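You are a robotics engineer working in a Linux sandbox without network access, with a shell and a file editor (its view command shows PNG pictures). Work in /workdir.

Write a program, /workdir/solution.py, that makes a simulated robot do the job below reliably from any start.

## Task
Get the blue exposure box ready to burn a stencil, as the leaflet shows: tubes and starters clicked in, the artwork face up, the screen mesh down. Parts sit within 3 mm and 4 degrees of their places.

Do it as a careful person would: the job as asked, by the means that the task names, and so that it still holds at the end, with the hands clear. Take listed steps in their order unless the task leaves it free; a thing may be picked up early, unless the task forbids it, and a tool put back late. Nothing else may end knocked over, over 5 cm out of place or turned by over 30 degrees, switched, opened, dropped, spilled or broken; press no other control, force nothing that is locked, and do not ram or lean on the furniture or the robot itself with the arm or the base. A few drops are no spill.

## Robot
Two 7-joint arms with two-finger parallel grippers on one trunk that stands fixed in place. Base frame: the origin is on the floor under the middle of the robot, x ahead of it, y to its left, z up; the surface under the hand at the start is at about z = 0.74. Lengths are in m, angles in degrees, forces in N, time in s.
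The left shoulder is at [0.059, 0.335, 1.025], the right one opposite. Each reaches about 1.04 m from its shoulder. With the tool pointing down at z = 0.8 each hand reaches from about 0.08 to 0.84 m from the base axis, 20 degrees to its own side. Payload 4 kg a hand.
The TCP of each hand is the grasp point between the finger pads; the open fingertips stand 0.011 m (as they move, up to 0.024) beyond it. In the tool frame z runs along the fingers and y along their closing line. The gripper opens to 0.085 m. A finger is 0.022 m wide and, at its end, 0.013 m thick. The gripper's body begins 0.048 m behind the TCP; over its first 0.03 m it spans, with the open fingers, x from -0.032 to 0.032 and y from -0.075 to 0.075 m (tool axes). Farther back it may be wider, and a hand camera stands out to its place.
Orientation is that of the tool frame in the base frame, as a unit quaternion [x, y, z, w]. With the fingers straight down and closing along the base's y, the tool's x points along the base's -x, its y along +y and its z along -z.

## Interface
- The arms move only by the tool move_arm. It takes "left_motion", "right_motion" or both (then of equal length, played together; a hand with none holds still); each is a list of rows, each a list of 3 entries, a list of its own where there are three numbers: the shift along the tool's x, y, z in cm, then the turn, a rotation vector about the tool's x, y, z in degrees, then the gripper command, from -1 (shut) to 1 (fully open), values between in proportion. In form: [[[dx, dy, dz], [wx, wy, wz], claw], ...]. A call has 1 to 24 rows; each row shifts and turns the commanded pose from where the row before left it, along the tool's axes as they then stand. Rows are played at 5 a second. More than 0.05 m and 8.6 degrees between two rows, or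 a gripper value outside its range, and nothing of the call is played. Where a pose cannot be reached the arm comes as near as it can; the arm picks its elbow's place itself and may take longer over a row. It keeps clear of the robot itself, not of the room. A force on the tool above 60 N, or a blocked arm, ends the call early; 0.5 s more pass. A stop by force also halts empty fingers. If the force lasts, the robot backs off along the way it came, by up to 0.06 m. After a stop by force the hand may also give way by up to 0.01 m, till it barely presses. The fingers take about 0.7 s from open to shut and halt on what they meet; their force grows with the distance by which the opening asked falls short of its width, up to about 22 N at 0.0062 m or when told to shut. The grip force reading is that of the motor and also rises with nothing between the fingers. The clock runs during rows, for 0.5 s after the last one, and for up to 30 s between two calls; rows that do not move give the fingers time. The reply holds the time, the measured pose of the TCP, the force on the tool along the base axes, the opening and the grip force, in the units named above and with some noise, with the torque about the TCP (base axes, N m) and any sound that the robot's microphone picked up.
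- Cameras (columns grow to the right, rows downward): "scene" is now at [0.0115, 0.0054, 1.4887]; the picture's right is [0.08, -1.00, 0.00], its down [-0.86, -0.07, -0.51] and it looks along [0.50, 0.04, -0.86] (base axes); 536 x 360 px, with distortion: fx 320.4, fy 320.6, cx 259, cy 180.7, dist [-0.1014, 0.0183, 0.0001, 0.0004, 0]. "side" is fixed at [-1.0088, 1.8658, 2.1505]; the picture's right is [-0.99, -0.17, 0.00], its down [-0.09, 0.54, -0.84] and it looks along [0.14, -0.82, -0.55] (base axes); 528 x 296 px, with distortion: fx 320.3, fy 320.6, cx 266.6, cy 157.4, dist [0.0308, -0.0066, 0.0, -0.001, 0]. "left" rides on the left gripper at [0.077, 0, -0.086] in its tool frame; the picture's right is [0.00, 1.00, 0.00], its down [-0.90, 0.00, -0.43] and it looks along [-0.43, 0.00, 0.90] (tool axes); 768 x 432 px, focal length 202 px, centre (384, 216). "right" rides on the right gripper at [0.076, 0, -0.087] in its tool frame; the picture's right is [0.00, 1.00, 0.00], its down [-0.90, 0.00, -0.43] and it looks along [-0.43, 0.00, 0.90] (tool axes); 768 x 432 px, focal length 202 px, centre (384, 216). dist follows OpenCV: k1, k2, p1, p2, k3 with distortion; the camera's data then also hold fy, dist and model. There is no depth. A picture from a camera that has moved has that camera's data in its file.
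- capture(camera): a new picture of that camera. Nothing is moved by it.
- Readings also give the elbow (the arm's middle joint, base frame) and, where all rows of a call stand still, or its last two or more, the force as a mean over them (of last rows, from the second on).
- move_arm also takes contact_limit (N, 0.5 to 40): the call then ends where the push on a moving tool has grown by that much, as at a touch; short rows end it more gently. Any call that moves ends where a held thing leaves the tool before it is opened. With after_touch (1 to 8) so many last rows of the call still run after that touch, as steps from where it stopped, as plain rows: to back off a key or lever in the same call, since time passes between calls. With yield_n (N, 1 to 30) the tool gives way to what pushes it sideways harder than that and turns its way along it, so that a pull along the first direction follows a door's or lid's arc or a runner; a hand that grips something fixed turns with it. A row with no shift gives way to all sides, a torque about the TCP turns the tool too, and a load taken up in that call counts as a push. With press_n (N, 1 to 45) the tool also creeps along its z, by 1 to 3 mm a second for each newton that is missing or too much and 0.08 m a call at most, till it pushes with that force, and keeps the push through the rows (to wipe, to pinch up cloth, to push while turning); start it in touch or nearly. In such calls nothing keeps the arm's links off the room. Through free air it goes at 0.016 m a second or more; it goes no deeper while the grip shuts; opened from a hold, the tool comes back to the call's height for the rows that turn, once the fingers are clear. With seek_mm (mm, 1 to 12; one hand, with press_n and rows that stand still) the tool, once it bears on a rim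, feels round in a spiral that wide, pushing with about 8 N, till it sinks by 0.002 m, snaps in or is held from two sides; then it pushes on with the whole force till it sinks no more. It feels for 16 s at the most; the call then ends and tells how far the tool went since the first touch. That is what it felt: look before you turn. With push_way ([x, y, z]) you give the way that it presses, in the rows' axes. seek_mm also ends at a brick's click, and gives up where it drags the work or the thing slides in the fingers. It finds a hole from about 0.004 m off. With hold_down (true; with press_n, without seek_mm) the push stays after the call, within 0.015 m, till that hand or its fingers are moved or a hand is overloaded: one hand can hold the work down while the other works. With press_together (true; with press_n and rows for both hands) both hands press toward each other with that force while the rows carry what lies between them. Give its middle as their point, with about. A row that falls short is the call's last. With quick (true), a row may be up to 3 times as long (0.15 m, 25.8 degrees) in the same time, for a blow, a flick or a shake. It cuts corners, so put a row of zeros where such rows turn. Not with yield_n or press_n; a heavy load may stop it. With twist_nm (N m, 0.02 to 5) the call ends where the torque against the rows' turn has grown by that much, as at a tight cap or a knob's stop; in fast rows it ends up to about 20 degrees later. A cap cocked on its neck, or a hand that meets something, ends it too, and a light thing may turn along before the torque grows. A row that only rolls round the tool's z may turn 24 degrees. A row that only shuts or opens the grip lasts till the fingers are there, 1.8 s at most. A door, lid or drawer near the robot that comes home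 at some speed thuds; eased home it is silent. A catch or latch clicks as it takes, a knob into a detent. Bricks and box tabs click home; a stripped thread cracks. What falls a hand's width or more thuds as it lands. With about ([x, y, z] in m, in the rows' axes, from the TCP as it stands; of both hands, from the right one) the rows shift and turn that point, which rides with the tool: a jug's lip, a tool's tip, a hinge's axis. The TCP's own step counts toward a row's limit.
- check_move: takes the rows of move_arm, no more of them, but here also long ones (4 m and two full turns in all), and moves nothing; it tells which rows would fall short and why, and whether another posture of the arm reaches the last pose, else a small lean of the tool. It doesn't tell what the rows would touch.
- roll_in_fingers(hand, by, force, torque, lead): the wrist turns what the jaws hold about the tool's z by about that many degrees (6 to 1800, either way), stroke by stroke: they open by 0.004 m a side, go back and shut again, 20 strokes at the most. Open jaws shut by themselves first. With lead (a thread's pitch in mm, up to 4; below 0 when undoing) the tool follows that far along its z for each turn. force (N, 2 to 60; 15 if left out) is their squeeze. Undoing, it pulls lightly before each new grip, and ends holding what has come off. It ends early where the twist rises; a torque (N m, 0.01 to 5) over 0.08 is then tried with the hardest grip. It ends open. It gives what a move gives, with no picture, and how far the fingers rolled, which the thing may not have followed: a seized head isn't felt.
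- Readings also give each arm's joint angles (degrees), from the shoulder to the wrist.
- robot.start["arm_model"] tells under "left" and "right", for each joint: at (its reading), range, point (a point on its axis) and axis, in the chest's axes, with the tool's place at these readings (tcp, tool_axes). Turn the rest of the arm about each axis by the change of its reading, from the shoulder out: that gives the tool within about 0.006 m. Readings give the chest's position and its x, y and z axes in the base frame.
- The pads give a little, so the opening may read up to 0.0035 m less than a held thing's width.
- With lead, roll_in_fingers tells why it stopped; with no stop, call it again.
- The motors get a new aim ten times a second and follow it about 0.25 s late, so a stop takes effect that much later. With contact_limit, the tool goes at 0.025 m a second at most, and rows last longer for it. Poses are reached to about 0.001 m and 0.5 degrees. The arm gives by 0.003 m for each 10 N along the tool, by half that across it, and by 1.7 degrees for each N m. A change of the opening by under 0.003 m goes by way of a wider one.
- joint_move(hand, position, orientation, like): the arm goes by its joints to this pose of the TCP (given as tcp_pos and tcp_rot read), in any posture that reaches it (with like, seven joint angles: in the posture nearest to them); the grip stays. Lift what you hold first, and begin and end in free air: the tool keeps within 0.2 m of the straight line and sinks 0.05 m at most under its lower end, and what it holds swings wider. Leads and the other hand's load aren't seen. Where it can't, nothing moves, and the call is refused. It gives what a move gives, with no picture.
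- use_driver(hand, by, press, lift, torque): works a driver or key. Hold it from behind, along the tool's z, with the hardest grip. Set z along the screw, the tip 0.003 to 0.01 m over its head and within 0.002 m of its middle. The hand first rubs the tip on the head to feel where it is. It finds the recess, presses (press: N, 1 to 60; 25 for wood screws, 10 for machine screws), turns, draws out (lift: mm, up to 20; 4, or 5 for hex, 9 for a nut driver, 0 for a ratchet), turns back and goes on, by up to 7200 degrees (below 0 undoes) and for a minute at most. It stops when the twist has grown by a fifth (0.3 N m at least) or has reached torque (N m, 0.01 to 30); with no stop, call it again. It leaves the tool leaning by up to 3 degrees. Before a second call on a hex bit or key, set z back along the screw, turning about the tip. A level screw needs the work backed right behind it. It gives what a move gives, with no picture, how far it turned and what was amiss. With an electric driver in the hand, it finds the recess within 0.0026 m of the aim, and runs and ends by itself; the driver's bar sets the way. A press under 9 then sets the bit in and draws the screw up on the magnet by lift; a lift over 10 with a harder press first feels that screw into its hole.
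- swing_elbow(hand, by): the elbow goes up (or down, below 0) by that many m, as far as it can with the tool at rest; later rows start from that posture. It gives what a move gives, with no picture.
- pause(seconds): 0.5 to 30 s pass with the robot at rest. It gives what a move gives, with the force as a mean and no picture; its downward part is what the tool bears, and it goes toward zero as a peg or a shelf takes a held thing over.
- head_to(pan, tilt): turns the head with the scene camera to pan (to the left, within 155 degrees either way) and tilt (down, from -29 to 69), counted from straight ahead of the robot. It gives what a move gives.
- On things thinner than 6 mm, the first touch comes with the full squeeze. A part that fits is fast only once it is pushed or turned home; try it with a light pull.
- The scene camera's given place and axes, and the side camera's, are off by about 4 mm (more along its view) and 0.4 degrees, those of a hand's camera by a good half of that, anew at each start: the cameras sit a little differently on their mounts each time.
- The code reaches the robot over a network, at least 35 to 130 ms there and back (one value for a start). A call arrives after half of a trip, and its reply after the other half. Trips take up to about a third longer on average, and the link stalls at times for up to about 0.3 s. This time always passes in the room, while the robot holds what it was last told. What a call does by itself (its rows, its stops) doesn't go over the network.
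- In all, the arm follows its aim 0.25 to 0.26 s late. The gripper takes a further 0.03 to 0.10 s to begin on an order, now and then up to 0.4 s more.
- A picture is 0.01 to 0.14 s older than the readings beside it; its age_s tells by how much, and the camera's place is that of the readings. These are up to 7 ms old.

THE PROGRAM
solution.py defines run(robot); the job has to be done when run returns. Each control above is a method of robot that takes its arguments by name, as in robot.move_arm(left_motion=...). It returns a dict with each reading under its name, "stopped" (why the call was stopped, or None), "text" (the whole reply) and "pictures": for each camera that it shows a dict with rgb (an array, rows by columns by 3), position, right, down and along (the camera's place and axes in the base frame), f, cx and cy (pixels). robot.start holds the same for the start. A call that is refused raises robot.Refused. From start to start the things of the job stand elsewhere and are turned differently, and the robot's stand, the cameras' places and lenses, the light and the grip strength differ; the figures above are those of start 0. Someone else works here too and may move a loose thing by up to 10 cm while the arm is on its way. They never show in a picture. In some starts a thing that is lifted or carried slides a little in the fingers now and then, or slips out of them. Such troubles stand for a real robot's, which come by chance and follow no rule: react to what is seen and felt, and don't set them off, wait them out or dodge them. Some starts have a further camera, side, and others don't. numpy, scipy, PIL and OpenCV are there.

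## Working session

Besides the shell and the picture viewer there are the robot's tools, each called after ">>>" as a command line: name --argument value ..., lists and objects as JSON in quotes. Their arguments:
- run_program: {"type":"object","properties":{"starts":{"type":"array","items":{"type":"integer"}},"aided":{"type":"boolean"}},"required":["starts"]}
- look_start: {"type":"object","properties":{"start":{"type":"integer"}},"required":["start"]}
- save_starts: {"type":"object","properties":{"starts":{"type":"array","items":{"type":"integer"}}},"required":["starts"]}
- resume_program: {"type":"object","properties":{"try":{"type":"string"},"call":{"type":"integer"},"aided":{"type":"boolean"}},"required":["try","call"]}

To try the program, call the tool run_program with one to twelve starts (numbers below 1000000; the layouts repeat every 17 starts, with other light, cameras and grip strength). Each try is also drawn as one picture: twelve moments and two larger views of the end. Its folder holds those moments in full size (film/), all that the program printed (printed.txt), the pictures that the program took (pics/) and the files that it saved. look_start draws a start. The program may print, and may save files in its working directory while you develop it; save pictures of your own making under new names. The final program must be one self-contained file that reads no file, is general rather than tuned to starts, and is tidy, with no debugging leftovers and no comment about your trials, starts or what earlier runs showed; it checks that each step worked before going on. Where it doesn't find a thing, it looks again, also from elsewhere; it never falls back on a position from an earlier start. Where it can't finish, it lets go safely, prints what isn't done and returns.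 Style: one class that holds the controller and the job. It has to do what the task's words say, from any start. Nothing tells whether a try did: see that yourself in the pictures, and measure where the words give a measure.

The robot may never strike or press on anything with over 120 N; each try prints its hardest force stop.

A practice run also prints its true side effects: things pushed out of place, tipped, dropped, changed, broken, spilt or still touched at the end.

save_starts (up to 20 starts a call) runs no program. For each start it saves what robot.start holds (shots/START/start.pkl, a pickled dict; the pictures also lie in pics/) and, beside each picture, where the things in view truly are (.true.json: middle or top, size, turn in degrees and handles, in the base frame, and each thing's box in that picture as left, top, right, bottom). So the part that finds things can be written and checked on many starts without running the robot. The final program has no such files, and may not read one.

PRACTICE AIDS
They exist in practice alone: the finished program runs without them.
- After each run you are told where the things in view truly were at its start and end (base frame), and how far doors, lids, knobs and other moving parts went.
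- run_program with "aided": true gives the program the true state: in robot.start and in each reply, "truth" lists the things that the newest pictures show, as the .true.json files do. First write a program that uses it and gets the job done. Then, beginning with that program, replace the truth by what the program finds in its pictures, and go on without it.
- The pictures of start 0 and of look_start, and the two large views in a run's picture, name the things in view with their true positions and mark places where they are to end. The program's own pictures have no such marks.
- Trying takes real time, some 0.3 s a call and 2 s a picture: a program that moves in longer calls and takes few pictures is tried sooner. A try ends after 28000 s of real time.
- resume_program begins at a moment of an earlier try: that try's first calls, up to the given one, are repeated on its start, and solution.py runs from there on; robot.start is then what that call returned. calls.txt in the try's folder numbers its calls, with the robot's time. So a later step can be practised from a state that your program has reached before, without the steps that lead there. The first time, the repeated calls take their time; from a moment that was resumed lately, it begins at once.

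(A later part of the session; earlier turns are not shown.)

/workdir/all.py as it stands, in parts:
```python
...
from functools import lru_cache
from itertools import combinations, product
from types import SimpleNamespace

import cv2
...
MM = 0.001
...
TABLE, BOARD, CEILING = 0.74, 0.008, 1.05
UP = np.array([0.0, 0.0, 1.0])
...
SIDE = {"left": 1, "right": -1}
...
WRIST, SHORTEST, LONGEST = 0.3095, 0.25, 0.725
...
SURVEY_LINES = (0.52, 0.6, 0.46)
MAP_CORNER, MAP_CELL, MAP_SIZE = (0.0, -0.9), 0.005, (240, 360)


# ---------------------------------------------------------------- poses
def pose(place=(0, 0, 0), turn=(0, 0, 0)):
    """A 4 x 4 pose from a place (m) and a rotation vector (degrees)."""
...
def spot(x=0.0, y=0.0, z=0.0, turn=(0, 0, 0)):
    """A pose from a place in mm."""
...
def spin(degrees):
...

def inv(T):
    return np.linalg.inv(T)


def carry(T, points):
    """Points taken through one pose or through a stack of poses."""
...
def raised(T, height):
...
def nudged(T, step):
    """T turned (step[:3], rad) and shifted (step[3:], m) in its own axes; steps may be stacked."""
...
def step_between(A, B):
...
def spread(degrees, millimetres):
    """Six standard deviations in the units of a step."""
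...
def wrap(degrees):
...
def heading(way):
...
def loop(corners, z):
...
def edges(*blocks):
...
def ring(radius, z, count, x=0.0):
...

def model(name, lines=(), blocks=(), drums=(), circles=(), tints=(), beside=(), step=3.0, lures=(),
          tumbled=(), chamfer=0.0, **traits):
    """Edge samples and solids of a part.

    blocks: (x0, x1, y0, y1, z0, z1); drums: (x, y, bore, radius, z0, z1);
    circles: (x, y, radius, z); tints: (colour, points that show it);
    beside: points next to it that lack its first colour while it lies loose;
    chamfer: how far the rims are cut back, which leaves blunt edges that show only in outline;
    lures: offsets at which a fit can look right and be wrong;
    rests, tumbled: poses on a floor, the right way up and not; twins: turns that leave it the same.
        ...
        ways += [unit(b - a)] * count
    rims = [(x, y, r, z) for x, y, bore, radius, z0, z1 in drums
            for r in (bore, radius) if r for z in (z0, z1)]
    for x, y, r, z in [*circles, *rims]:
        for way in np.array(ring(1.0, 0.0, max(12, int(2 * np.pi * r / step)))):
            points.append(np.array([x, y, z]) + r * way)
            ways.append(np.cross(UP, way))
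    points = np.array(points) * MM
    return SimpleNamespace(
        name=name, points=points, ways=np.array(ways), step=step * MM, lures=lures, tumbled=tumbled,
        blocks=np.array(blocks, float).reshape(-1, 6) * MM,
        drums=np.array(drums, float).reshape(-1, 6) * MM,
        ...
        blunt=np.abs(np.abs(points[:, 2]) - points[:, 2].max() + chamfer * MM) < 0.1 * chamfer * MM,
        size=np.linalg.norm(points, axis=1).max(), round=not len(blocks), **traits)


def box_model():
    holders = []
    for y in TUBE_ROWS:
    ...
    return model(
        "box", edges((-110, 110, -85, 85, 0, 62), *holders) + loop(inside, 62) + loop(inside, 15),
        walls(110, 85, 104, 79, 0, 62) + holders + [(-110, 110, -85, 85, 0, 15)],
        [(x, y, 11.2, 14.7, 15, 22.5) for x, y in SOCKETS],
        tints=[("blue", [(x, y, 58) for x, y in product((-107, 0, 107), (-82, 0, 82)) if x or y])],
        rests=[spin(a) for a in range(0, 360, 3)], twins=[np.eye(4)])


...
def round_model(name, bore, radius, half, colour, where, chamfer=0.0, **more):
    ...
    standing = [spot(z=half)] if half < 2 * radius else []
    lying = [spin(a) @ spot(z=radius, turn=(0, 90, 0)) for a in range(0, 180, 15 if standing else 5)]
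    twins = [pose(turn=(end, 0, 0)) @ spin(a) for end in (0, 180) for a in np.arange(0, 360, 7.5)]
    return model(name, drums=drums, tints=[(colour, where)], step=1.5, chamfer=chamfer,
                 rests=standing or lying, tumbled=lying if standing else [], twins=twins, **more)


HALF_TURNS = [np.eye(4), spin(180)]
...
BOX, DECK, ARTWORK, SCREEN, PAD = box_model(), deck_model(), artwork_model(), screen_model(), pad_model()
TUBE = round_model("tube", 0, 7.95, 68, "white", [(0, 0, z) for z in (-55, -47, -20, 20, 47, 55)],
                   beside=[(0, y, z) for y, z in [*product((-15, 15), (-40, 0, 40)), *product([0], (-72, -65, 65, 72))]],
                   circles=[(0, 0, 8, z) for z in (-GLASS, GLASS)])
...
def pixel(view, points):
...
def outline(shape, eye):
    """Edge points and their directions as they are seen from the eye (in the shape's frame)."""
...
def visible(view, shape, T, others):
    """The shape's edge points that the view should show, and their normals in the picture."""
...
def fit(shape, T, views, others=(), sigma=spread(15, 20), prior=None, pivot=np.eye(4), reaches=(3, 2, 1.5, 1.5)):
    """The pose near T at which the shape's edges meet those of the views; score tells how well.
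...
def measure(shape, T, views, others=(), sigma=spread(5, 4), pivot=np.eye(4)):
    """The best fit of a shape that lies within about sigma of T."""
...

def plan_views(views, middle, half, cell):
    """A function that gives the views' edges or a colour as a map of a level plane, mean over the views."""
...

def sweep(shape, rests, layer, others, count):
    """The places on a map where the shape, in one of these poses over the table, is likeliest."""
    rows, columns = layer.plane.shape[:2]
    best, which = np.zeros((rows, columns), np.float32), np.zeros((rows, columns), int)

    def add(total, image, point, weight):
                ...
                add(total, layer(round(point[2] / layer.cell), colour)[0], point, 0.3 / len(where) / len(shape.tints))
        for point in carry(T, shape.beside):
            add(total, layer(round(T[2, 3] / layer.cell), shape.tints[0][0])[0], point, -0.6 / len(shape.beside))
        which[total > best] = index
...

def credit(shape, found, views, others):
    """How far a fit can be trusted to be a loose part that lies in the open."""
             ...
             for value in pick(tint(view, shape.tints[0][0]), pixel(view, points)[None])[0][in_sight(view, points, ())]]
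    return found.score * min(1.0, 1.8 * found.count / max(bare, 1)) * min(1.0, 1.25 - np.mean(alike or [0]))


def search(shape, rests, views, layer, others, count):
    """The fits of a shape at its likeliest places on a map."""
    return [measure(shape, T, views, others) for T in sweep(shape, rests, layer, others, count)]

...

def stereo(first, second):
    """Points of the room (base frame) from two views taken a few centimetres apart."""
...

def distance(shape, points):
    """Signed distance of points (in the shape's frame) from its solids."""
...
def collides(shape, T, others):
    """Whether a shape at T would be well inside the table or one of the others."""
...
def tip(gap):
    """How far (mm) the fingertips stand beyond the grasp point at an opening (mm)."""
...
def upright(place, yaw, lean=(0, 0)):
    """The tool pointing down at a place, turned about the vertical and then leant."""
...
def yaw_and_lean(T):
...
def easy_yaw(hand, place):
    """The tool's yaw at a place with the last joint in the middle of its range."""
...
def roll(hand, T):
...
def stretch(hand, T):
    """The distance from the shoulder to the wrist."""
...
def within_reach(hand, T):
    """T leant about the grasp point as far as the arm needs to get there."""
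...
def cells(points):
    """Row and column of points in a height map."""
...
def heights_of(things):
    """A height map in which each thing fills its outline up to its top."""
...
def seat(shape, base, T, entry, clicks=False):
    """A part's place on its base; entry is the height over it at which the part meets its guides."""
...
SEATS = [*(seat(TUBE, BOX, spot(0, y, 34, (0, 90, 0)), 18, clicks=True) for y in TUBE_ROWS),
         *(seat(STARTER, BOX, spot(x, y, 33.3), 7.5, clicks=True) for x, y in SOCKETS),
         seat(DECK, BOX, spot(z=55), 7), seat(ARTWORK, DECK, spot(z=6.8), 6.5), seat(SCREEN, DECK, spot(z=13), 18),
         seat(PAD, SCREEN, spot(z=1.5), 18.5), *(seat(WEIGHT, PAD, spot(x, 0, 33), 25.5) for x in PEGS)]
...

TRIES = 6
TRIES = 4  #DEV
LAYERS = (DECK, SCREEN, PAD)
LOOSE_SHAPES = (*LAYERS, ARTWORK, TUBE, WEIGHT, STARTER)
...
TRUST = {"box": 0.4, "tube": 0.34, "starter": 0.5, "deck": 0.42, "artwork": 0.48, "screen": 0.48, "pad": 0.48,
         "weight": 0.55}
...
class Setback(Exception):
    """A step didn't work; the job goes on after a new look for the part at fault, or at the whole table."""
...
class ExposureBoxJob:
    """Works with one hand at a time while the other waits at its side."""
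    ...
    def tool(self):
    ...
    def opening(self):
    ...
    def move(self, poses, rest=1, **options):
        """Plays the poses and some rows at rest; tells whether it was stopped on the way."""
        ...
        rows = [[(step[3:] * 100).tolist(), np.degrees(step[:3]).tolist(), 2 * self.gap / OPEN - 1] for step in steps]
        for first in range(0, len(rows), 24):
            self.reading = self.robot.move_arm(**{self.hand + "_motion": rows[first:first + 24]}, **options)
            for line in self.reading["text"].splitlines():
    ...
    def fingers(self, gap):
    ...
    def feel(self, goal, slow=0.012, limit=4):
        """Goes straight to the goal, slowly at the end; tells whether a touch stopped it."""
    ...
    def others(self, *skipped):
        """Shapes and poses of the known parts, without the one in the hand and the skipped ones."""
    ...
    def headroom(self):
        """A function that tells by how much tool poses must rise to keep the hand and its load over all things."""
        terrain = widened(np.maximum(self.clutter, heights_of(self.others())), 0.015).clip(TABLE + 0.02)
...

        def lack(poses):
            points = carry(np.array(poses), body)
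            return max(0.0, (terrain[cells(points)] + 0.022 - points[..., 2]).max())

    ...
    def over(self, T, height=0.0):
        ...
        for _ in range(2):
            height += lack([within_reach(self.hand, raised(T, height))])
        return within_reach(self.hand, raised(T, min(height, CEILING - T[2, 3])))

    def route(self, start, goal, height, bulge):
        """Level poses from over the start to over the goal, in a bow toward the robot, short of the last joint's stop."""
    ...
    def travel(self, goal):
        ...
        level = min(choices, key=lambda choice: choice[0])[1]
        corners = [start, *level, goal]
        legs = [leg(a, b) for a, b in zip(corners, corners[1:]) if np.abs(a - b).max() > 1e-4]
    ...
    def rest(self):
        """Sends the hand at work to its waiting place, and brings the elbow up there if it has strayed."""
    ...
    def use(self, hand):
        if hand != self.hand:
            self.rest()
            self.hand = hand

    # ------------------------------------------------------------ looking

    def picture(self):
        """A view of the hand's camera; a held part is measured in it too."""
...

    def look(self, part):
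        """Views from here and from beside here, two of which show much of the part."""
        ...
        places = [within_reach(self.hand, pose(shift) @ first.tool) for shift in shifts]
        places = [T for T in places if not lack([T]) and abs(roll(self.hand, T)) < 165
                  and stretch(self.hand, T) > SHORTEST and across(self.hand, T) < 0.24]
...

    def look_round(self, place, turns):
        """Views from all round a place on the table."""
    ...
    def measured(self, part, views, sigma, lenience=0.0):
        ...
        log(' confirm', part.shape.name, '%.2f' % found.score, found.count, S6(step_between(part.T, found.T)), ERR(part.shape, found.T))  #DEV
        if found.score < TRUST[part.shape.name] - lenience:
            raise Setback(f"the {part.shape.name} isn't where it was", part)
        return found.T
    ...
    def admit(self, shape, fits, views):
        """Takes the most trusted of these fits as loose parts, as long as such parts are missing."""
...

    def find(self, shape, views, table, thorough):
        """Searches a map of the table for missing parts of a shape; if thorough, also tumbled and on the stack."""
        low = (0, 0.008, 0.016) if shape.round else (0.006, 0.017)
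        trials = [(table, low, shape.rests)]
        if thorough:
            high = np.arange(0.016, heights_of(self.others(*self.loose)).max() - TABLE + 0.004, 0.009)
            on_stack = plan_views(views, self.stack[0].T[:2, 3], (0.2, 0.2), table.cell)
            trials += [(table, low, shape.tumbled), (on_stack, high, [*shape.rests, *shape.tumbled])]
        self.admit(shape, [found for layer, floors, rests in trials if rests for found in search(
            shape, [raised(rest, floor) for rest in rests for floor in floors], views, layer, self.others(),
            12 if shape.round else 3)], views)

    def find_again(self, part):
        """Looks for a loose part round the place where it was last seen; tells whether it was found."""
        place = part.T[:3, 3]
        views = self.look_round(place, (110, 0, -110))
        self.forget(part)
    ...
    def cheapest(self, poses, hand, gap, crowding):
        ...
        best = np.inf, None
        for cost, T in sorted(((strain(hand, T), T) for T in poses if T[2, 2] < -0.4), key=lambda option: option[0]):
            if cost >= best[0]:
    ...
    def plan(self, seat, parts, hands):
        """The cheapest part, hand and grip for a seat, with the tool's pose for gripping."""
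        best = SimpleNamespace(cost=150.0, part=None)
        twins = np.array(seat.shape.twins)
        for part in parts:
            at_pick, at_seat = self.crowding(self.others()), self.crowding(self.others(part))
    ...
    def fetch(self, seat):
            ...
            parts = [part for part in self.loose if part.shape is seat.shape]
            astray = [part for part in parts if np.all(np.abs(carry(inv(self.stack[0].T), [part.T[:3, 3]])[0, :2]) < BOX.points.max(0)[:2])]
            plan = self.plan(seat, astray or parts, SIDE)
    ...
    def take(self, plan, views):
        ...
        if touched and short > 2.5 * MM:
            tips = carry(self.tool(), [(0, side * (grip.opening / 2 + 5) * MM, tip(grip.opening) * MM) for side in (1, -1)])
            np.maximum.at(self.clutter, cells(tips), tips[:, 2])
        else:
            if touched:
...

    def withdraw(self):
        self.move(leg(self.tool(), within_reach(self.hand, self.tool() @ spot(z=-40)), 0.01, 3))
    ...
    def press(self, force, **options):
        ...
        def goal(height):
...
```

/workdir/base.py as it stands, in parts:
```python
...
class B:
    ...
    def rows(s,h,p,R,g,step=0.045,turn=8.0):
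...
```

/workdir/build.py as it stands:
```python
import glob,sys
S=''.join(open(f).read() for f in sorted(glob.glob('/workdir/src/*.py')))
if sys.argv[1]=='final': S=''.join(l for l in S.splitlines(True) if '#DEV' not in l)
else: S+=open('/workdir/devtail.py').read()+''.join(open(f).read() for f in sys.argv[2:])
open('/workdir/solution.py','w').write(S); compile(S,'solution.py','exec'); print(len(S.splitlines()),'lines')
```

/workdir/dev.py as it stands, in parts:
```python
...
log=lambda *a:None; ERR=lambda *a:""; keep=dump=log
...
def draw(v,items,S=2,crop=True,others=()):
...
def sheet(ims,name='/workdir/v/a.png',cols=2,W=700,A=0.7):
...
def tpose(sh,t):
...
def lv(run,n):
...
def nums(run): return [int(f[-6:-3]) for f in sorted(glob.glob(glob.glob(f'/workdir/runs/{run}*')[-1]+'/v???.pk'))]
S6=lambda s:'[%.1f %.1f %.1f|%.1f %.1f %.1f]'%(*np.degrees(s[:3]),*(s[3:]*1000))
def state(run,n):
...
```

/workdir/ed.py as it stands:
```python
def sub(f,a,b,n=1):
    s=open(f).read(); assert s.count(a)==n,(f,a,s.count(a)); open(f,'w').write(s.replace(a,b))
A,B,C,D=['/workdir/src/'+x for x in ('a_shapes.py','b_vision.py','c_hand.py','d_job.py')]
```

```bash
cd /workdir && python - <<'E'
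from dev import *
for run in ('016_start61',):
    N=[n for n in nums(run) if 280<n<292]; print(N)
    vs=[lv(run,n) for n in N][:3]
    oth=[p for p in vs[-1].parts if p[0] is not TUBE]+[vs[-1].parts[1]]
    t=[t for t in vs[-1].truth if t['name']=='lamp tube']; print(t)
    T=tpose(TUBE,[x for x in t if x['yaw']==92][0])
    f=measure(TUBE,T,vs,oth); print(f.score,f.count,credit(TUBE,f,vs,oth),S6(step_between(T,f.T)),collides(TUBE,f.T,oth))
    ims=[draw(v,[(TUBE,f.T)],3,others=oth) for v in vs]
    N=[n for n in nums(run) if 292<n<314]; print(N)
    vs=[lv(run,n) for n in N][::2]
    f=measure(TUBE,T,vs,oth); print(f.score,f.count,credit(TUBE,f,vs,oth),S6(step_between(T,f.T)))
    ims+=[draw(v,[(TUBE,f.T)],5,others=oth) for v in vs[1:4]]
sheet(ims,cols=3,W=500)
E
```

```text
[283, 285, 287, 290]
[{'name': 'lamp tube', 'centre': [0.481, -0.012, 0.774], 'size': [0.136, 0.016, 0.016], 'yaw': 146.0, 'tilt': 21, 'foot_top_z': [0.764, 0.785]}, {'name': 'lamp tube', 'centre': [0.521, 0.04, 0.763], 'size': [0.136, 0.016, 0.016], 'yaw': 92.0, 'tilt': 171, 'foot_top_z': [0.754, 0.772]}]
0.6244825747205579 414 0.24196309369597754 [0.1 0.5 3.7|-0.7 0.7 0.9] False
[294, 296, 298, 300, 303, 305, 307, 309, 311, 313]
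0.5776382793303055 315 0.27970908494594543 [0.2 1.0 -0.1|0.5 0.9 -0.4]
```

View /workdir/v/a.png

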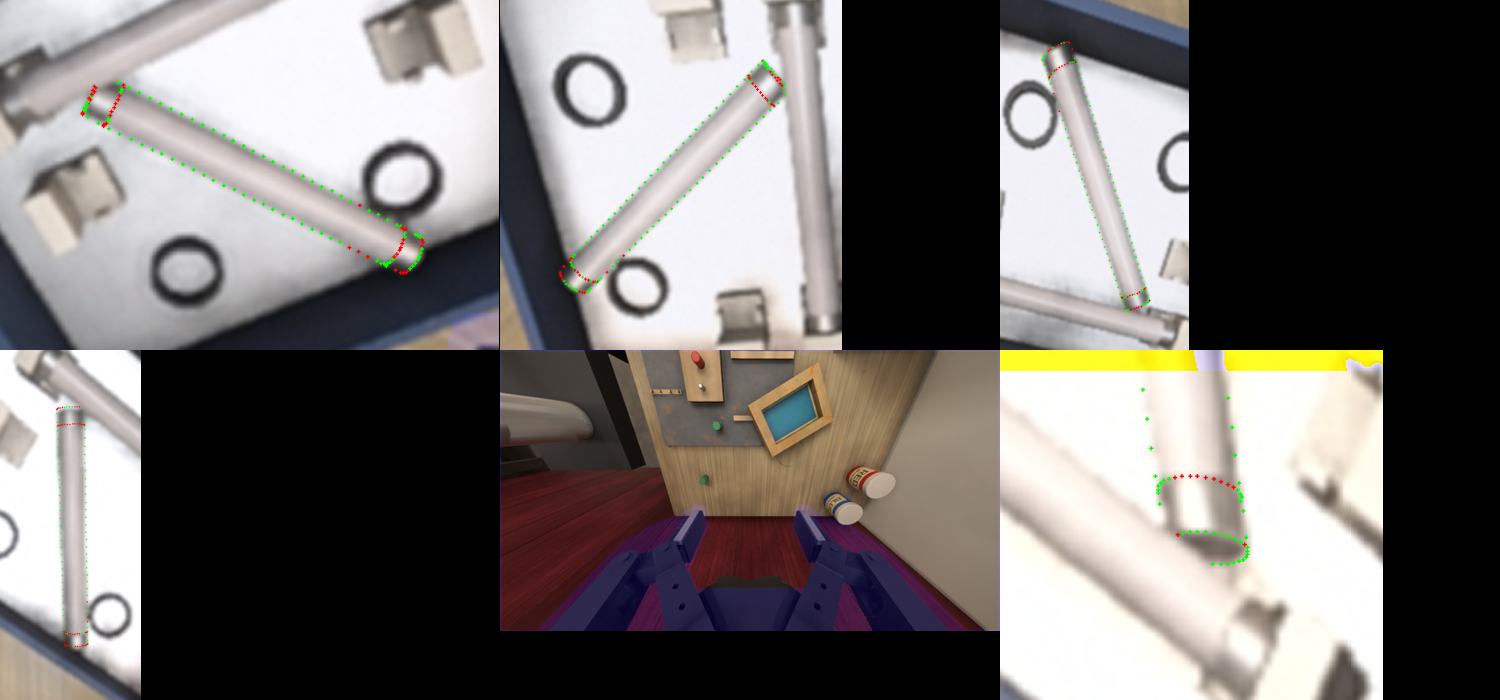

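```bash
cd /workdir && python - <<'E'
from dev import *
run='016_start58'; ims=[]
for n in (403,406,408,418,421,423):
    n=min(nums(run),key=lambda k:abs(k-n)); v=lv(run,n)
    t=[t for t in v.truth if t['name']=='ring weight' and t['centre'][1]>0.3][0]
    print(n,v.hand,t['centre'],t['tilt'],t['yaw'],v.tool[:3,3].round(3))
    x,y=pixel(v,np.array(t['centre'])).astype(int)
    ims.append(cv2.resize(v.raw[max(0,y-80):y+120,max(0,x-140):x+140,::-1],None,fx=2,fy=2,interpolation=cv2.INTER_CUBIC))
sheet(ims,cols=3,W=480)
E
sed -n 408,415p runs/016_start58/calls.txt; grep -E "^4(0[89]|1[0-5])" runs/016_start58/log.txt
```

```text
404 right [0.469, 0.375, 0.765] 155 -60.0 [0.52 0.18 0.84]
406 right [0.469, 0.375, 0.765] 155 -60.0 [0.48 0.14 0.84]
408 right [0.469, 0.375, 0.765] 155 -60.0 [0.51 0.17 0.81]
419 left [0.469, 0.375, 0.765] 155 -60.0 [0.47 0.38 0.86]
421 left [0.469, 0.375, 0.765] 155 -60.0 [0.42 0.38 0.86]
423 left [0.469, 0.375, 0.765] 155 -60.0 [0.47 0.39 0.83]
408 825.8 s capture
409 828.6 s move_arm
410 829.5 s move_arm
411 830.5 s move_arm
412 833.1 s move_arm
413 834.8 s move_arm
414 836.6 s move_arm
415 838.1 s move_arm
408  confirm weight 0.64 535 [-0.0 -0.0 -0.1|-0.0 -0.0 0.0] e(-0.6 0.1 0.6)
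412  at grip False [0.3 -0.2 -0.0|-0.9 -0.1 0.4]
413  gap 0.0
415 plan weight left 9.4 [-0.01  0.    0.02] gc 0.6 tilt 10 roll -95
```

View /workdir/v/a.png

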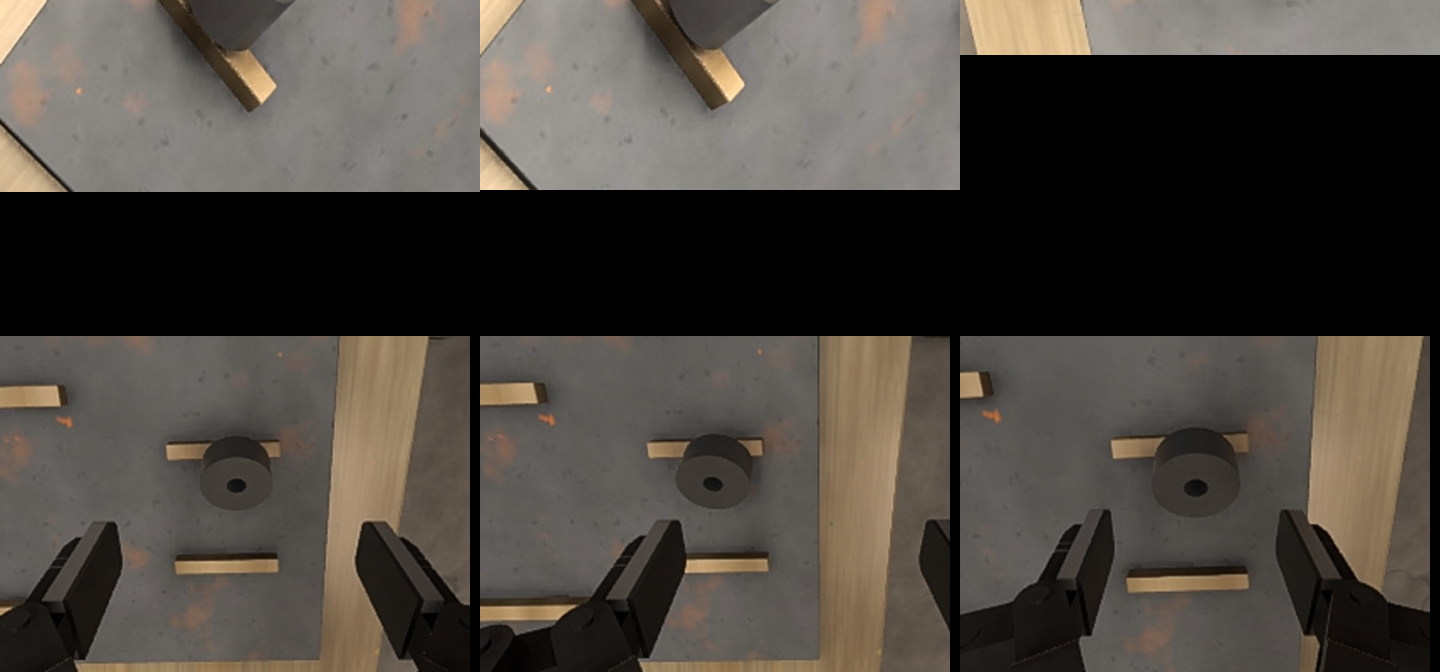

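```bash
cd /workdir && python - <<'E'
from ed import *
s=open(D).read()
i=s.index('    def route(self'); j=s.index('        corners = [start, *level, goal]')
s=s[:i]+'''    def route(self, start, goal, bulge, lack):
        """The cost and the poses of a way from over the start to over the goal, in a bow toward the robot.

        It stays short of the last joint's stop; a load is kept low, and rises only where it must.
        """
        joint = -SIDE[self.hand] * self.reading[self.hand + "_joint angles"][6]
        rolls = joint + wrap(roll(self.hand, start) - joint), roll(self.hand, goal)
        a, b = (np.r_[T[:2, 3], turn, yaw_and_lean(T)[1]] for T, turn in zip((start, goal), rolls))
        way = np.linalg.norm((b - a)[:2]) + np.pi * bulge
        shares = np.linspace(0, 1, int(max(way / 0.024, (abs(b - a)[2:].sum() + 150 * way) / 8)) + 2)
        steps = a + np.outer(shares, b - a)
        places = np.c_[steps[:, 0] - bulge * np.sin(np.pi * shares), steps[:, 1], np.full(len(shares), TABLE)]
        places[[0, -1], 2] = start[2, 3], goal[2, 3]
        ramps = way * np.abs(shares[:, None] - shares) * bool(self.held)
        for _ in range(4):
            places[:, 2] = np.minimum((places[:, 2] - ramps).max(1), CEILING)
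            poses = [within_reach(self.hand, upright(place, easy_yaw(self.hand, place) + step[2], step[3:]))
                     for place, step in zip(places, steps)]
            short = np.array([lack(T) for T in poses])
            if short.max() < 2 * MM:
                break
            places[:, 2] += short
        cramped = min(stretch(self.hand, T) for T in poses) < SHORTEST
        return places[:, 2].max() + 0.5 * bulge + 10 * short.max() + 0.1 * cramped, poses

    def travel(self, goal):
        """Goes up, across and down to a pose, as low as the things on the way allow."""
        start, lack = self.tool(), self.headroom()
        level = min((self.route(start, goal, bulge, lack) for bulge in (0.0, 0.06, 0.12)), key=first)[1]
'''+s[j:]
open(D,'w').write(s)
sub(D,'''        def lack(poses):
            points = carry(np.array(poses), body)
''','''        def lack(T):
            points = carry(T, body)
''')
sub(D,"by how much tool poses must rise","by how much a tool pose must rise")
sub(D,"lack([within_reach(self.hand, raised(T, height))])","lack(within_reach(self.hand, raised(T, height)))")
sub(D,"not lack([T])","not lack(T)")
sub(D,'''        for first in range(0, len(rows), 24):
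            self.reading = self.robot.move_arm(**{self.hand + "_motion": rows[first:first + 24]}, **options)''','''        for i in range(0, len(rows), 24):
            self.reading = self.robot.move_arm(**{self.hand + "_motion": rows[i:i + 24]}, **options)''')
s=open(D).read()
i=s.index('    def look(self, part)'); j=s.index('    def look_round')
s=s[:i]+s[i:j].replace('first','here')+s[j:]
s=s.replace('key=lambda option: option[0]','key=first')
open(D,'w').write(s)
sub(A,"from itertools import combinations, product\n","from itertools import combinations, product\nfrom operator import itemgetter\n")
sub(A,'''MAP_CORNER, MAP_CELL, MAP_SIZE = (0.0, -0.9), 0.005, (240, 360)
''','''MAP_CORNER, MAP_CELL, MAP_SIZE = (0.0, -0.9), 0.005, (240, 360)
first = itemgetter(0)
''')
sub(B,'def stereo(first, second):','def stereo(one, other):')
s=open(B).read(); i=s.index('def stereo'); j=s.index('def distance')
s=s[:i]+s[i:j].replace('first','one').replace('second','other')+s[j:]; open(B,'w').write(s)
# newest view must agree
sub(D,'''        if found.score < TRUST[part.shape.name] - lenience:
''','''        newest = fit(part.shape, found.T, views[-1:], others, spread(1, 1.5))
        if newest.count > 60 and newest.score < 0.7 * found.score: log('  NEWEST %.2f' % newest.score, newest.count)  #DEV
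        if found.score < TRUST[part.shape.name] - lenience or (newest.count > 60 and newest.score < 0.4 * found.score):
''')
# make room
sub(D,'''            tips = carry(self.tool(), [(0, side * (grip.opening / 2 + 5) * MM, tip(grip.opening) * MM) for side in (1, -1)])
            np.maximum.at(self.clutter, cells(tips), tips[:, 2])
''','''            self.make_room(part, grip, short)
''')
sub(D,'''    def withdraw(self):''','''    def make_room(self, part, grip, short):
        """Notes where a fingertip has landed on something, and draws a small part away from that."""
        self.press(8, hold_down=True)
        tool = self.tool()
        away = np.sign(tool[:3, 0] @ self.reading[self.hand + "_torque"])
        log(' ROOM', tool[:3, :3].T @ self.reading[self.hand + "_torque"], self.reading[self.hand + "_contact_force"], tool[:3, 1])  #DEV
        landed = carry(tool, [np.array([0, -away * (grip.opening / 2 + 4), tip(grip.opening)]) * MM])
        np.maximum.at(self.clutter, cells(landed), landed[:, 2])
        if part.shape.round and short < 11 * MM:
            self.move([raised(tool, 2 * MM)])
            self.fingers(0)
            self.move([raised(self.tool(), 3 * MM)])
            self.feel(pose(tool[:3, 1] * (1, 1, 0) * away * 0.022) @ self.tool(), slow=0)
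            log(' drawn gap %.1f' % self.opening(), (self.tool() - tool)[:3, 3] / MM)  #DEV
            if self.opening() > grip.width / 2:
                part.T = pose((self.tool() - tool)[:3, 3] * (1, 1, 0)) @ part.T
                self.feel(raised(self.tool(), -8 * MM), limit=2)
            self.fingers(grip.release)

    def withdraw(self):''')
# tube on the white floor
sub(B,'''def sweep(shape, rests, layer, others, count):''','''def sweep(shape, rests, layer, others, count, apart):''')
sub(B,'''    """The places on a map where the shape, in one of these poses over the table, is likeliest."""''','''    """The places on a map where the shape, in one of these poses over the table, is likeliest.

    apart tells whether it stands out from the ground by its colour.
    """''')
sub(B,"        for point in carry(T, shape.beside):\n","        for point in carry(T, shape.beside) if apart else ():\n")
sub(B,'''def search(shape, rests, views, layer, others, count):''','''def search(shape, rests, views, layer, others, count, apart=True):''')
sub(B,"sweep(shape, rests, layer, others, count)]","sweep(shape, rests, layer, others, count, apart)]")
sub(B,'''    return found.score * min(1.0, 1.8 * found.count / max(bare, 1)) * min(1.0, 1.25 - np.mean(alike or [0]))''','''    on_white = any(other is BOX and over_box(found.T, T) for other, T in others)
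    contrast = np.clip(1.25 - np.mean(alike or [0]), 0.72 * on_white, 1.0)
    return found.score * min(1.0, 1.8 * found.count / max(bare, 1)) * contrast''')
sub(B,'''def credit(shape''','''def over_box(T, box):
    return np.all(np.abs((inv(box) @ T)[:2, 3]) < BOX.points.max(0)[:2])


def credit(shape''')
sub(D,"astray = [part for part in parts if np.all(np.abs(carry(inv(self.stack[0].T), [part.T[:3, 3]])[0, :2]) < BOX.points.max(0)[:2])]","astray = [part for part in parts if over_box(part.T, self.stack[0].T)]")
sub(D,"            12 if shape.round else 3)], views)","            12 if shape.round else 3, apart=layer is table)], views)")
sub(D,"TRIES = 6\nTRIES = 4  #DEV\n","TRIES = 10\nTRIES = 5  #DEV\n")
sub(D,'''            self.rest()
        setback, tries = Setback("nothing has been seen yet"), Counter()
''','''            self.rest()
        self.work(Setback("nothing has been seen yet"))

    def work(self, setback):
        tries = Counter()
''')
E
python build.py dev; cat > q8.py <<'E'
from dev import *
import dev
dev.log=lambda *a:print(*a)
run='016_start61'
for ns,lab in (([283,285,287],'round'),([n for n in nums(run) if 289<n<314][::2],'survey'),([n for n in nums(run) if 94<n<99][:0]+nums(run)[:12:2],'empty box')):
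    job=state(run,94); job.loose=[p for p in job.loose if p.shape is not TUBE]
    vs=[lv(run,n) for n in ns]
    for v in vs: v.T=nudged(v.given,job.mounts[v.hand])
    if lab=='empty box': job.stack=job.stack[:1]
    t=time.time()
    high=np.arange(0.016,0.066,0.009); L=plan_views(vs,job.stack[0].T[:2,3],(0.2,0.2),0.0035)
    F=search(TUBE,[raised(r,f) for r in TUBE.rests for f in high],vs,L,job.others(),12,False)
    print(lab,'%.0fs'%(time.time()-t),[(round(f.score,2),round(credit(TUBE,f,vs,job.others()),2),bool(over_box(f.T,job.stack[0].T))) for f in F])
    if lab=='round':
        job.admit(TUBE,F,vs); job.plan(SEATS[1],[p for p in job.loose if p.shape is TUBE],SIDE)
E
python q8.py
```

```text
1544 lines
round 8s [(np.float64(0.33), 0.0, True), (np.float64(0.29), np.float64(0.21), True), (np.float64(0.27), 0.0, True), (np.float64(0.49), 0.0, True), (np.float64(0.34), np.float64(0.25), True), (np.float64(0.35), 0.0, True), (np.float64(0.27), 0.0, True), (np.float64(0.15), 0.0, True), (np.float64(0.34), 0.0, True), (np.float64(0.46), 0.0, True), (np.float64(0.17), 0.0, True), (np.float64(0.26), np.float64(0.19), True)]Traceback (most recent call last):
  File "/workdir/q8.py", line 15, in <module>
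    job.admit(TUBE,F,vs); job.plan(SEATS[1],[p for p in job.loose if p.shape is TUBE],SIDE)
                          ~~~~~~~~^^^^^^^^^^^^^^^^^^^^^^^^^^^^^^^^^^^^^^^^^^^^^^^^^^^^^^^^^
  File "/workdir/all.py", line 1258, in plan
    raise Setback(f"no {seat.shape.name} was found that a hand can take to its seat")
dev.Setback: no tube was found that a hand can take to its seat
```

```bash
cd /workdir && cat > q8.py <<'E'
from dev import *
import dev
dev.log=lambda *a:print(*a)
run='016_start61'
job=state(run,94); job.loose=[p for p in job.loose if p.shape is not TUBE]
vs=[lv(run,n) for n in [283,285,287]]
high=np.arange(0.016,0.066,0.009); L=plan_views(vs,job.stack[0].T[:2,3],(0.2,0.2),0.0035)
C=sweep(TUBE,[raised(r,f) for r in TUBE.rests for f in high],L,job.others(),30,False)
for T in C: print(T[:3,3].round(3),round(heading(T[:3,2])),end=' ; ')
a,b=L(7); w=L(7,'white')[0]
im=np.hstack([np.dstack([a*0.5+0.5,b*0.5+0.5,np.hypot(a,b)]),np.dstack([w]*3)])
cv2.imwrite('v/a.png',cv2.resize(np.clip(im*255,0,255).astype(np.uint8),None,fx=5,fy=5,interpolation=cv2.INTER_NEAREST))
print(L.plane[0,0])
E
python q8.py
```

```text
[ 0.5  -0.05  0.76] 145 ; [ 0.48 -0.01  0.81] 145 ; [ 0.45 -0.01  0.77] 145 ; [0.57 0.06 0.76] 145 ; [0.54 0.03 0.76] 90 ; [0.42 0.   0.76] 150 ; [0.47 0.03 0.76] 150 ; [0.46 0.07 0.76] 70 ; [ 0.59 -0.02  0.76] 55 ; [0.44 0.08 0.76] 55 ; [0.51 0.1  0.76] 140 ; [ 0.5  -0.01  0.81] 130 ; [ 0.54 -0.    0.76] 55 ; [ 0.52 -0.06  0.76] 145 ; [ 0.48 -0.04  0.81] 155 ; [0.49 0.07 0.76] 160 ; [0.56 0.04 0.76] 145 ; [0.49 0.05 0.79] 135 ; [0.48 0.01 0.8 ] 160 ; [0.6  0.   0.76] 45 ; [0.49 0.03 0.79] 55 ; [0.45 0.1  0.77] 65 ; [0.44 0.03 0.76] 125 ; [0.51 0.07 0.8 ] 145 ; [0.47 0.09 0.77] 60 ; [ 0.46 -0.04  0.79] 125 ; [0.42 0.1  0.76] 35 ; [0.48 0.14 0.76] 105 ; [0.42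 0.05 0.78] 25 ; [0.58 0.08 0.76] 175 ; [ 0.31 -0.17  0.  ]
```

View /workdir/v/a.png

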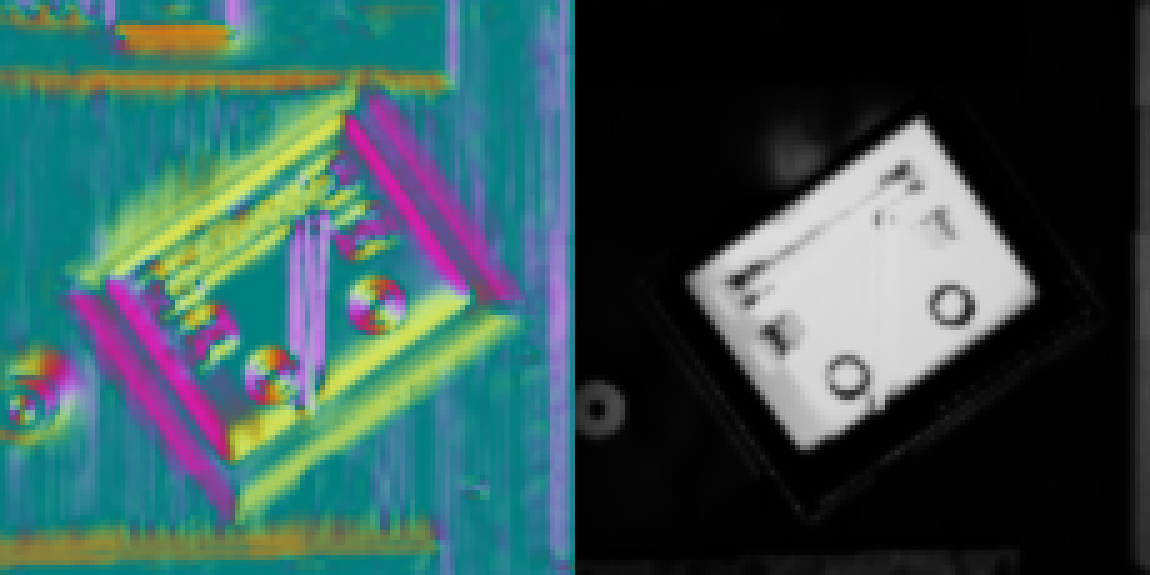

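```bash
cd /workdir && cat > q8.py <<'E'
from dev import *
import dev
dev.log=lambda *a:print(*a)
run='016_start61'
job=state(run,94); job.loose=[p for p in job.loose if p.shape is not TUBE]
real=collides
for ns in ([283,285,287],[n for n in nums(run) if 289<n<314][::2]):
  vs=[lv(run,n) for n in ns]
  high=np.arange(0.016,0.066,0.009); L=plan_views(vs,job.stack[0].T[:2,3],(0.2,0.2),0.0035)
  dev.collides=lambda *a:False
  C=sweep(TUBE,[raised(r,f) for r in TUBE.rests for f in high],L,job.others(),30,False)
  for i,T in enumerate(C):
    P=carry(T,np.vstack([TUBE.points,TUBE.points*0.6]))
    d=np.min([distance(o,carry(inv(To),P)) for o,To in job.others()],0)
    if abs(heading(T[:3,2])-92)<10 or i<8: print(i,(T[:3,3]*1000).round(),round(heading(T[:3,2])),np.mean(d<-0.0015).round(2),np.mean(d<-0.003).round(2))
E
python q8.py
```

```text
0 [453.   7. 764.] 155 0.11 0.09
1 [516.  32. 764.] 75 0.06 0.03
2 [499. -49. 764.] 145 0.0 0.0
3 [478. -14. 809.] 145 0.0 0.0
4 [446. -14. 773.] 145 0.0 0.0
5 [569. -24. 782.] 55 0.06 0.03
6 [436.  63. 782.] 55 0.05 0.02
7 [572.  60. 764.] 145 0.0 0.0
9 [537.  28. 764.] 90 0.03 0.01
0 [446.  70. 809.] 55 0.0 0.0
1 [576. -14. 809.] 55 0.0 0.0
2 [499. -49. 764.] 145 0.0 0.0
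3 [467.   0. 764.] 155 0.17 0.06
4 [443. -10. 764.] 145 0.0 0.0
5 [579.  56. 773.] 150 0.0 0.0
6 [572. -38. 764.] 55 0.12 0.0
7 [527.  28. 764.] 75 0.09 0.05
```

```bash
cd /workdir && python - <<'E'
from ed import *
sub(B,'''def plan_views(views''','''def unexplained(view, things):
    """A copy of a view in which the edges of known things are blanked out."""
    rest = copy(view)
    rest.free, rest.maps = view.free.copy(), {}
    for shape, T in things:
        points = visible(view, shape, T, [thing for thing in things if thing[1] is not T])[0]
        for u, v in pixel(view, carry(T, points)).round().astype(int):
            cv2.circle(rest.free, (u, v), 2, 0, -1)
    return rest


def plan_views(views''')
sub(D,"            on_stack = plan_views(views, self.stack[0].T[:2, 3], (0.2, 0.2), table.cell)\n","            on_stack = plan_views([unexplained(view, self.others()) for view in views],\n                                  self.stack[0].T[:2, 3], (0.2, 0.2), table.cell)\n")
sub(A,'''def model(name, lines=(), blocks=(), drums=(), circles=(), tints=(), beside=(), step=3.0, lures=(),
          tumbled=(), chamfer=0.0, **traits):''','''def model(name, rests, twins, lines=(), blocks=(), drums=(), circles=(), tints=(), beside=(), step=3.0,
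          lures=(), tumbled=(), chamfer=0.0):''')
sub(A,'''    return SimpleNamespace(
        name=name, points=points, ways=np.array(ways), step=step * MM, lures=lures, tumbled=tumbled,
''','''    leaning = [rest @ pose(turn=way) for rest in rests[::2] for way in ring(22, 0, 4)]
    return SimpleNamespace(
        name=name, rests=rests, twins=np.array(twins), points=points, ways=np.array(ways), step=step * MM, lures=lures,
        tumbled=[raised(T, -carry(T, points)[:, 2].min()) for T in [*tumbled, *leaning]],
''')
sub(A,"round=not len(blocks), **traits)","round=not len(blocks))")
sub(A,'''        "box", edges((-110, 110, -85, 85, 0, 62), *holders) + loop(inside, 62) + loop(inside, 15),''','''        "box", [spin(a) for a in range(0, 360, 3)], [np.eye(4)],
        edges((-110, 110, -85, 85, 0, 62), *holders) + loop(inside, 62) + loop(inside, 15),''')
sub(A,''' if x or y])],
        rests=[spin(a) for a in range(0, 360, 3)], twins=[np.eye(4)])''',''' if x or y])])''')
for n,k in (('deck',3),('artwork',5),('screen',4),('pad',5)):
    sub(A,f'model("{n}", ',f'model("{n}", spins({k}), HALF_TURNS, ')
s=open(A).read()
import re
s,n=re.subn(r",\n\s+rests=\[spin\(a\) for a in range\(0, 180, \d\)\], twins=HALF_TURNS\)",")",s); assert n==4
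open(A,'w').write(s)
sub(A,"[spin(a) for a in range(0, 360, 3)]","spins(3, 360)")
sub(A,'''def inv(T):''','''def spins(step, end=180):
    return [spin(degrees) for degrees in np.arange(0, end, step)]


def inv(T):''')
sub(A,'''    lying = [spin(a) @ spot(z=radius, turn=(0, 90, 0)) for a in range(0, 180, 15 if standing else 5)]
    twins = [pose(turn=(end, 0, 0)) @ spin(a) for end in (0, 180) for a in np.arange(0, 360, 7.5)]
    return model(name, drums=drums, tints=[(colour, where)], step=1.5, chamfer=chamfer,
                 rests=standing or lying, tumbled=lying if standing else [], twins=twins, **more)''','''    lying = [T @ spot(z=radius, turn=(0, 90, 0)) for T in spins(15 if standing else 5)]
    twins = [pose(turn=(end, 0, 0)) @ T for end in (0, 180) for T in spins(7.5, 360)]
    return model(name, standing or lying, twins, drums=drums, tints=[(colour, where)], step=1.5,
                 tumbled=lying if standing else [], chamfer=chamfer, **more)''')
sub(D,"        twins = np.array(seat.shape.twins)\n","        twins = seat.shape.twins\n")
sub(D,"np.array(seat.shape.twins)","seat.shape.twins")
sub(D," for layer, floors, rests in trials if rests for found in search("," for layer, floors, rests in trials for found in search(")
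E
cat > q8.py <<'E'
from dev import *
import dev
dev.log=lambda *a:print(*a)
run='016_start61'
for ns,lab in (([283,285,287],'round'),([n for n in nums(run) if 289<n<314][::2],'survey'),(nums(run)[:12:2],'empty box')):
    job=state(run,94); job.loose=[p for p in job.loose if p.shape is not TUBE]
    vs=[lv(run,n) for n in ns]
    for v in vs: v.T=nudged(v.given,job.mounts[v.hand])
    if lab=='empty box': job.stack=job.stack[:1]
    t=time.time()
    high=np.arange(0.016,0.066,0.009); L=plan_views([unexplained(v,job.others()) for v in vs],job.stack[0].T[:2,3],(0.2,0.2),0.0035)
    F=search(TUBE,[raised(r,f) for r in TUBE.rests+TUBE.tumbled for f in high],vs,L,job.others(),12,False)
    print(lab,'%.0fs'%(time.time()-t),' '.join('%.2f/%.2f'%(f.score,credit(TUBE,f,vs,job.others())) for f in F))
    if lab=='round':
        job.admit(TUBE,F,vs); job.plan(SEATS[1],[p for p in job.loose if p.shape is TUBE],SIDE)
E
python q8.py
```

```text
round 7s 0.38/0.27 0.39/0.00 0.22/0.16 0.18/0.13 0.17/0.00 0.18/0.00 0.33/0.00 0.39/0.00 0.29/0.21 0.30/0.21 0.21/0.00 0.13/0.10Traceback (most recent call last):
  File "/workdir/q8.py", line 15, in <module>
    job.admit(TUBE,F,vs); job.plan(SEATS[1],[p for p in job.loose if p.shape is TUBE],SIDE)
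                          ~~~~~~~~^^^^^^^^^^^^^^^^^^^^^^^^^^^^^^^^^^^^^^^^^^^^^^^^^^^^^^^^^
  File "/workdir/all.py", line 1272, in plan
    raise Setback(f"no {seat.shape.name} was found that a hand can take to its seat")
dev.Setback: no tube was found that a hand can take to its seat
```

```bash
cd /workdir && cat > q9.py <<'E'
from dev import *
import dev
run='016_start61'
job=state(run,94); job.loose=[p for p in job.loose if p.shape is not TUBE]
vs=[lv(run,n) for n in [283,285,287]]
high=np.arange(0.016,0.066,0.009); L=plan_views([unexplained(v,job.others()) for v in vs],job.stack[0].T[:2,3],(0.2,0.2),0.0035)
dev.collides=lambda *a:False
C=sweep(TUBE,[raised(r,f) for r in TUBE.rests+TUBE.tumbled for f in high],L,job.others(),10,False)
for T in C: print((T[:3,3]*1000).round(),round(heading(T[:3,2])),T[2,2].round(2),collides(TUBE,T,job.others()))
a,b=L(7); w=L(7,'white')[0]
im=np.hstack([np.dstack([a*0.5+0.5,b*0.5+0.5,np.hypot(a,b)]),np.dstack([w]*3)])
cv2.imwrite('v/a.png',cv2.resize(np.clip(im*255,0,255).astype(np.uint8),None,fx=4,fy=4,interpolation=cv2.INTER_NEAREST))
T=TUBE.rests[18]; points, ways = outline(TUBE, carry(inv(T), [UP * 50])[0]); points, ways = carry(T, points), ways @ T[:3, :3].T
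level = np.flatnonzero(np.abs(ways[:, 2]) < 0.7); some = level[::len(level) // 60 + 1]; print(len(level),(points[some]*1000).round().astype(int).tolist())
E
python q9.py
```

```text
[520.  35. 789.] 90 -0.37 False
[520.  11. 789.] 90 -0.37 False
[502.  -3. 834.] 90 -0.37 False
[516.  56. 834.] 90 0.37 False
[572.  53. 764.] 142 0.0 True
[495.  32. 782.] 115 0.0 False
[467.  49. 782.] 80 0.0 False
[576. -24. 764.] 62 0.0 False
[460.  11. 764.] 170 0.0 True
[436.  74. 764.] 50 0.0 False
114 [[-5, -60, 14], [-2, -60, 16], [1, -60, 16], [4, -60, 15], [-5, 60, 14], [-2, 60, 16], [1, 60, 16], [4, 60, 15], [0, -68, 0], [-3, -68, 1], [-5, -68, 2], [-4, -68, 15], [-1, -68, 16], [2, -68, 16], [5, -68, 14], [4, -68, 1], [2, -68, 0], [-2, 68, 0], [-4, 68, 1], [-5, 68, 14], [-2, 68, 16], [1, 68, 16], [4, 68, 15], [5, 68, 2], [3, 68, 1], [-8, -66, 8], [-8, -57, 8], [-8, -49, 8], [-8, -40, 8], [-8, -32, 8], [-8, -23, 8], [-8, -15, 8], [-8, -6, 8], [-8, 2, 8], [-8, 11, 8], [-8, 19, 8], [-8, 28, 8], [-8, 36, 8], [-8, 45, 8], [-8, 53, 8], [-8, 62, 8], [8, -66, 8], [8, -57, 8], [8, -49, 8], [8, -40, 8], [8, -32, 8], [8, -23, 8], [8, -15, 8], [8, -6, 8], [8, 2, 8], [8, 11, 8], [8, 19, 8], [8, 28, 8], [8, 36, 8], [8, 45, 8], [8, 53, 8], [8, 62, 8]]
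```

View /workdir/v/a.png

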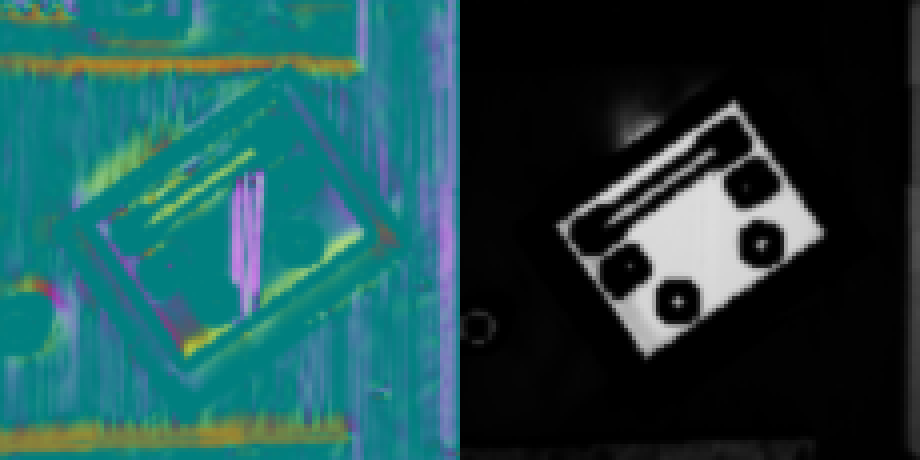

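```bash
cd /workdir && python - <<'E'
from ed import *
s=open(D).read()
i=s.index('    def find(self, shape'); j=s.index('    def find_again')
s=s[:i]+'''    def find(self, shape, views, table, thorough):
        """Searches a map of the table for missing parts of a shape; if thorough, also tumbled and on the stack."""
        others, count = self.others(), 12 if shape.round else 3
        low = (0, 0.008, 0.016) if shape.round else (0.006, 0.017)
        fits = search(shape, [raised(T, floor) for T in shape.rests for floor in low], views, table, others, count)
        if thorough:
            high = np.arange(0.015, heights_of(self.others(*self.loose)).max() - TABLE + 0.004, 0.009)
            on_stack = plan_views([unexplained(view, others) for view in views],
                                  self.stack[0].T[:2, 3], (0.2, 0.2), table.cell)
            for layer, floor, rests in [*product([table], (0, 0.009), [shape.tumbled]),
                                        *product([on_stack], high, (shape.rests, shape.tumbled))]:
                fits += search(shape, [raised(T, floor) for T in rests], views, layer, others,
                               count // 3, apart=layer is table)
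        self.admit(shape, fits, views)

'''+s[j:]
open(D,'w').write(s)
E
cat > q8.py <<'E'
from dev import *
import dev
dev.log=lambda *a:print(*a)
run='016_start61'
adm=ExposureBoxJob.admit
def admit(job,shape,fits,views):
    print(len(fits),' '.join('%.2f'%c for c in sorted([credit(shape,f,views,job.others()) for f in fits])[::-1][:12])); adm(job,shape,fits,views)
ExposureBoxJob.admit=admit
for ns,lab in (([283,285,287],'round'),([n for n in nums(run) if 289<n<314][::2],'survey'),(nums(run)[:12:2],'empty box')):
    job=state(run,94); job.loose=[p for p in job.loose if p.shape is not TUBE]
    vs=[lv(run,n) for n in ns]
    for v in vs: v.T=nudged(v.given,job.mounts[v.hand])
    if lab=='empty box': job.stack=job.stack[:1]
    t=time.time()
    job.find(TUBE,vs,plan_views(vs,job.stack[0].T[:2,3],(0.12,0.12),0.0035),True)
    print(lab,'%.0fs'%(time.time()-t))
    if lab=='round':
        job.plan(SEATS[1],[p for p in job.loose if p.shape is TUBE],SIDE)
E
python q8.py
```

```text
68 0.45 0.37 0.36 0.36 0.29 0.29 0.27 0.24 0.23 0.23 0.23 0.20
found tube 0.45 [0.52 0.04 0.76] up -0.00 
round 33s
plan tube left 3.7 [-0.02  0.    0.  ] gc 0.0 tilt 3 roll -55
68 0.41 0.40 0.36 0.35 0.33 0.31 0.28 0.27 0.26 0.26 0.25 0.24
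found tube 0.41 [0.52 0.04 0.76] up -0.01 
survey 43s
68 0.34 0.29 0.29 0.26 0.23 0.21 0.21 0.19 0.18 0.16 0.16 0.15
empty box 40s
```

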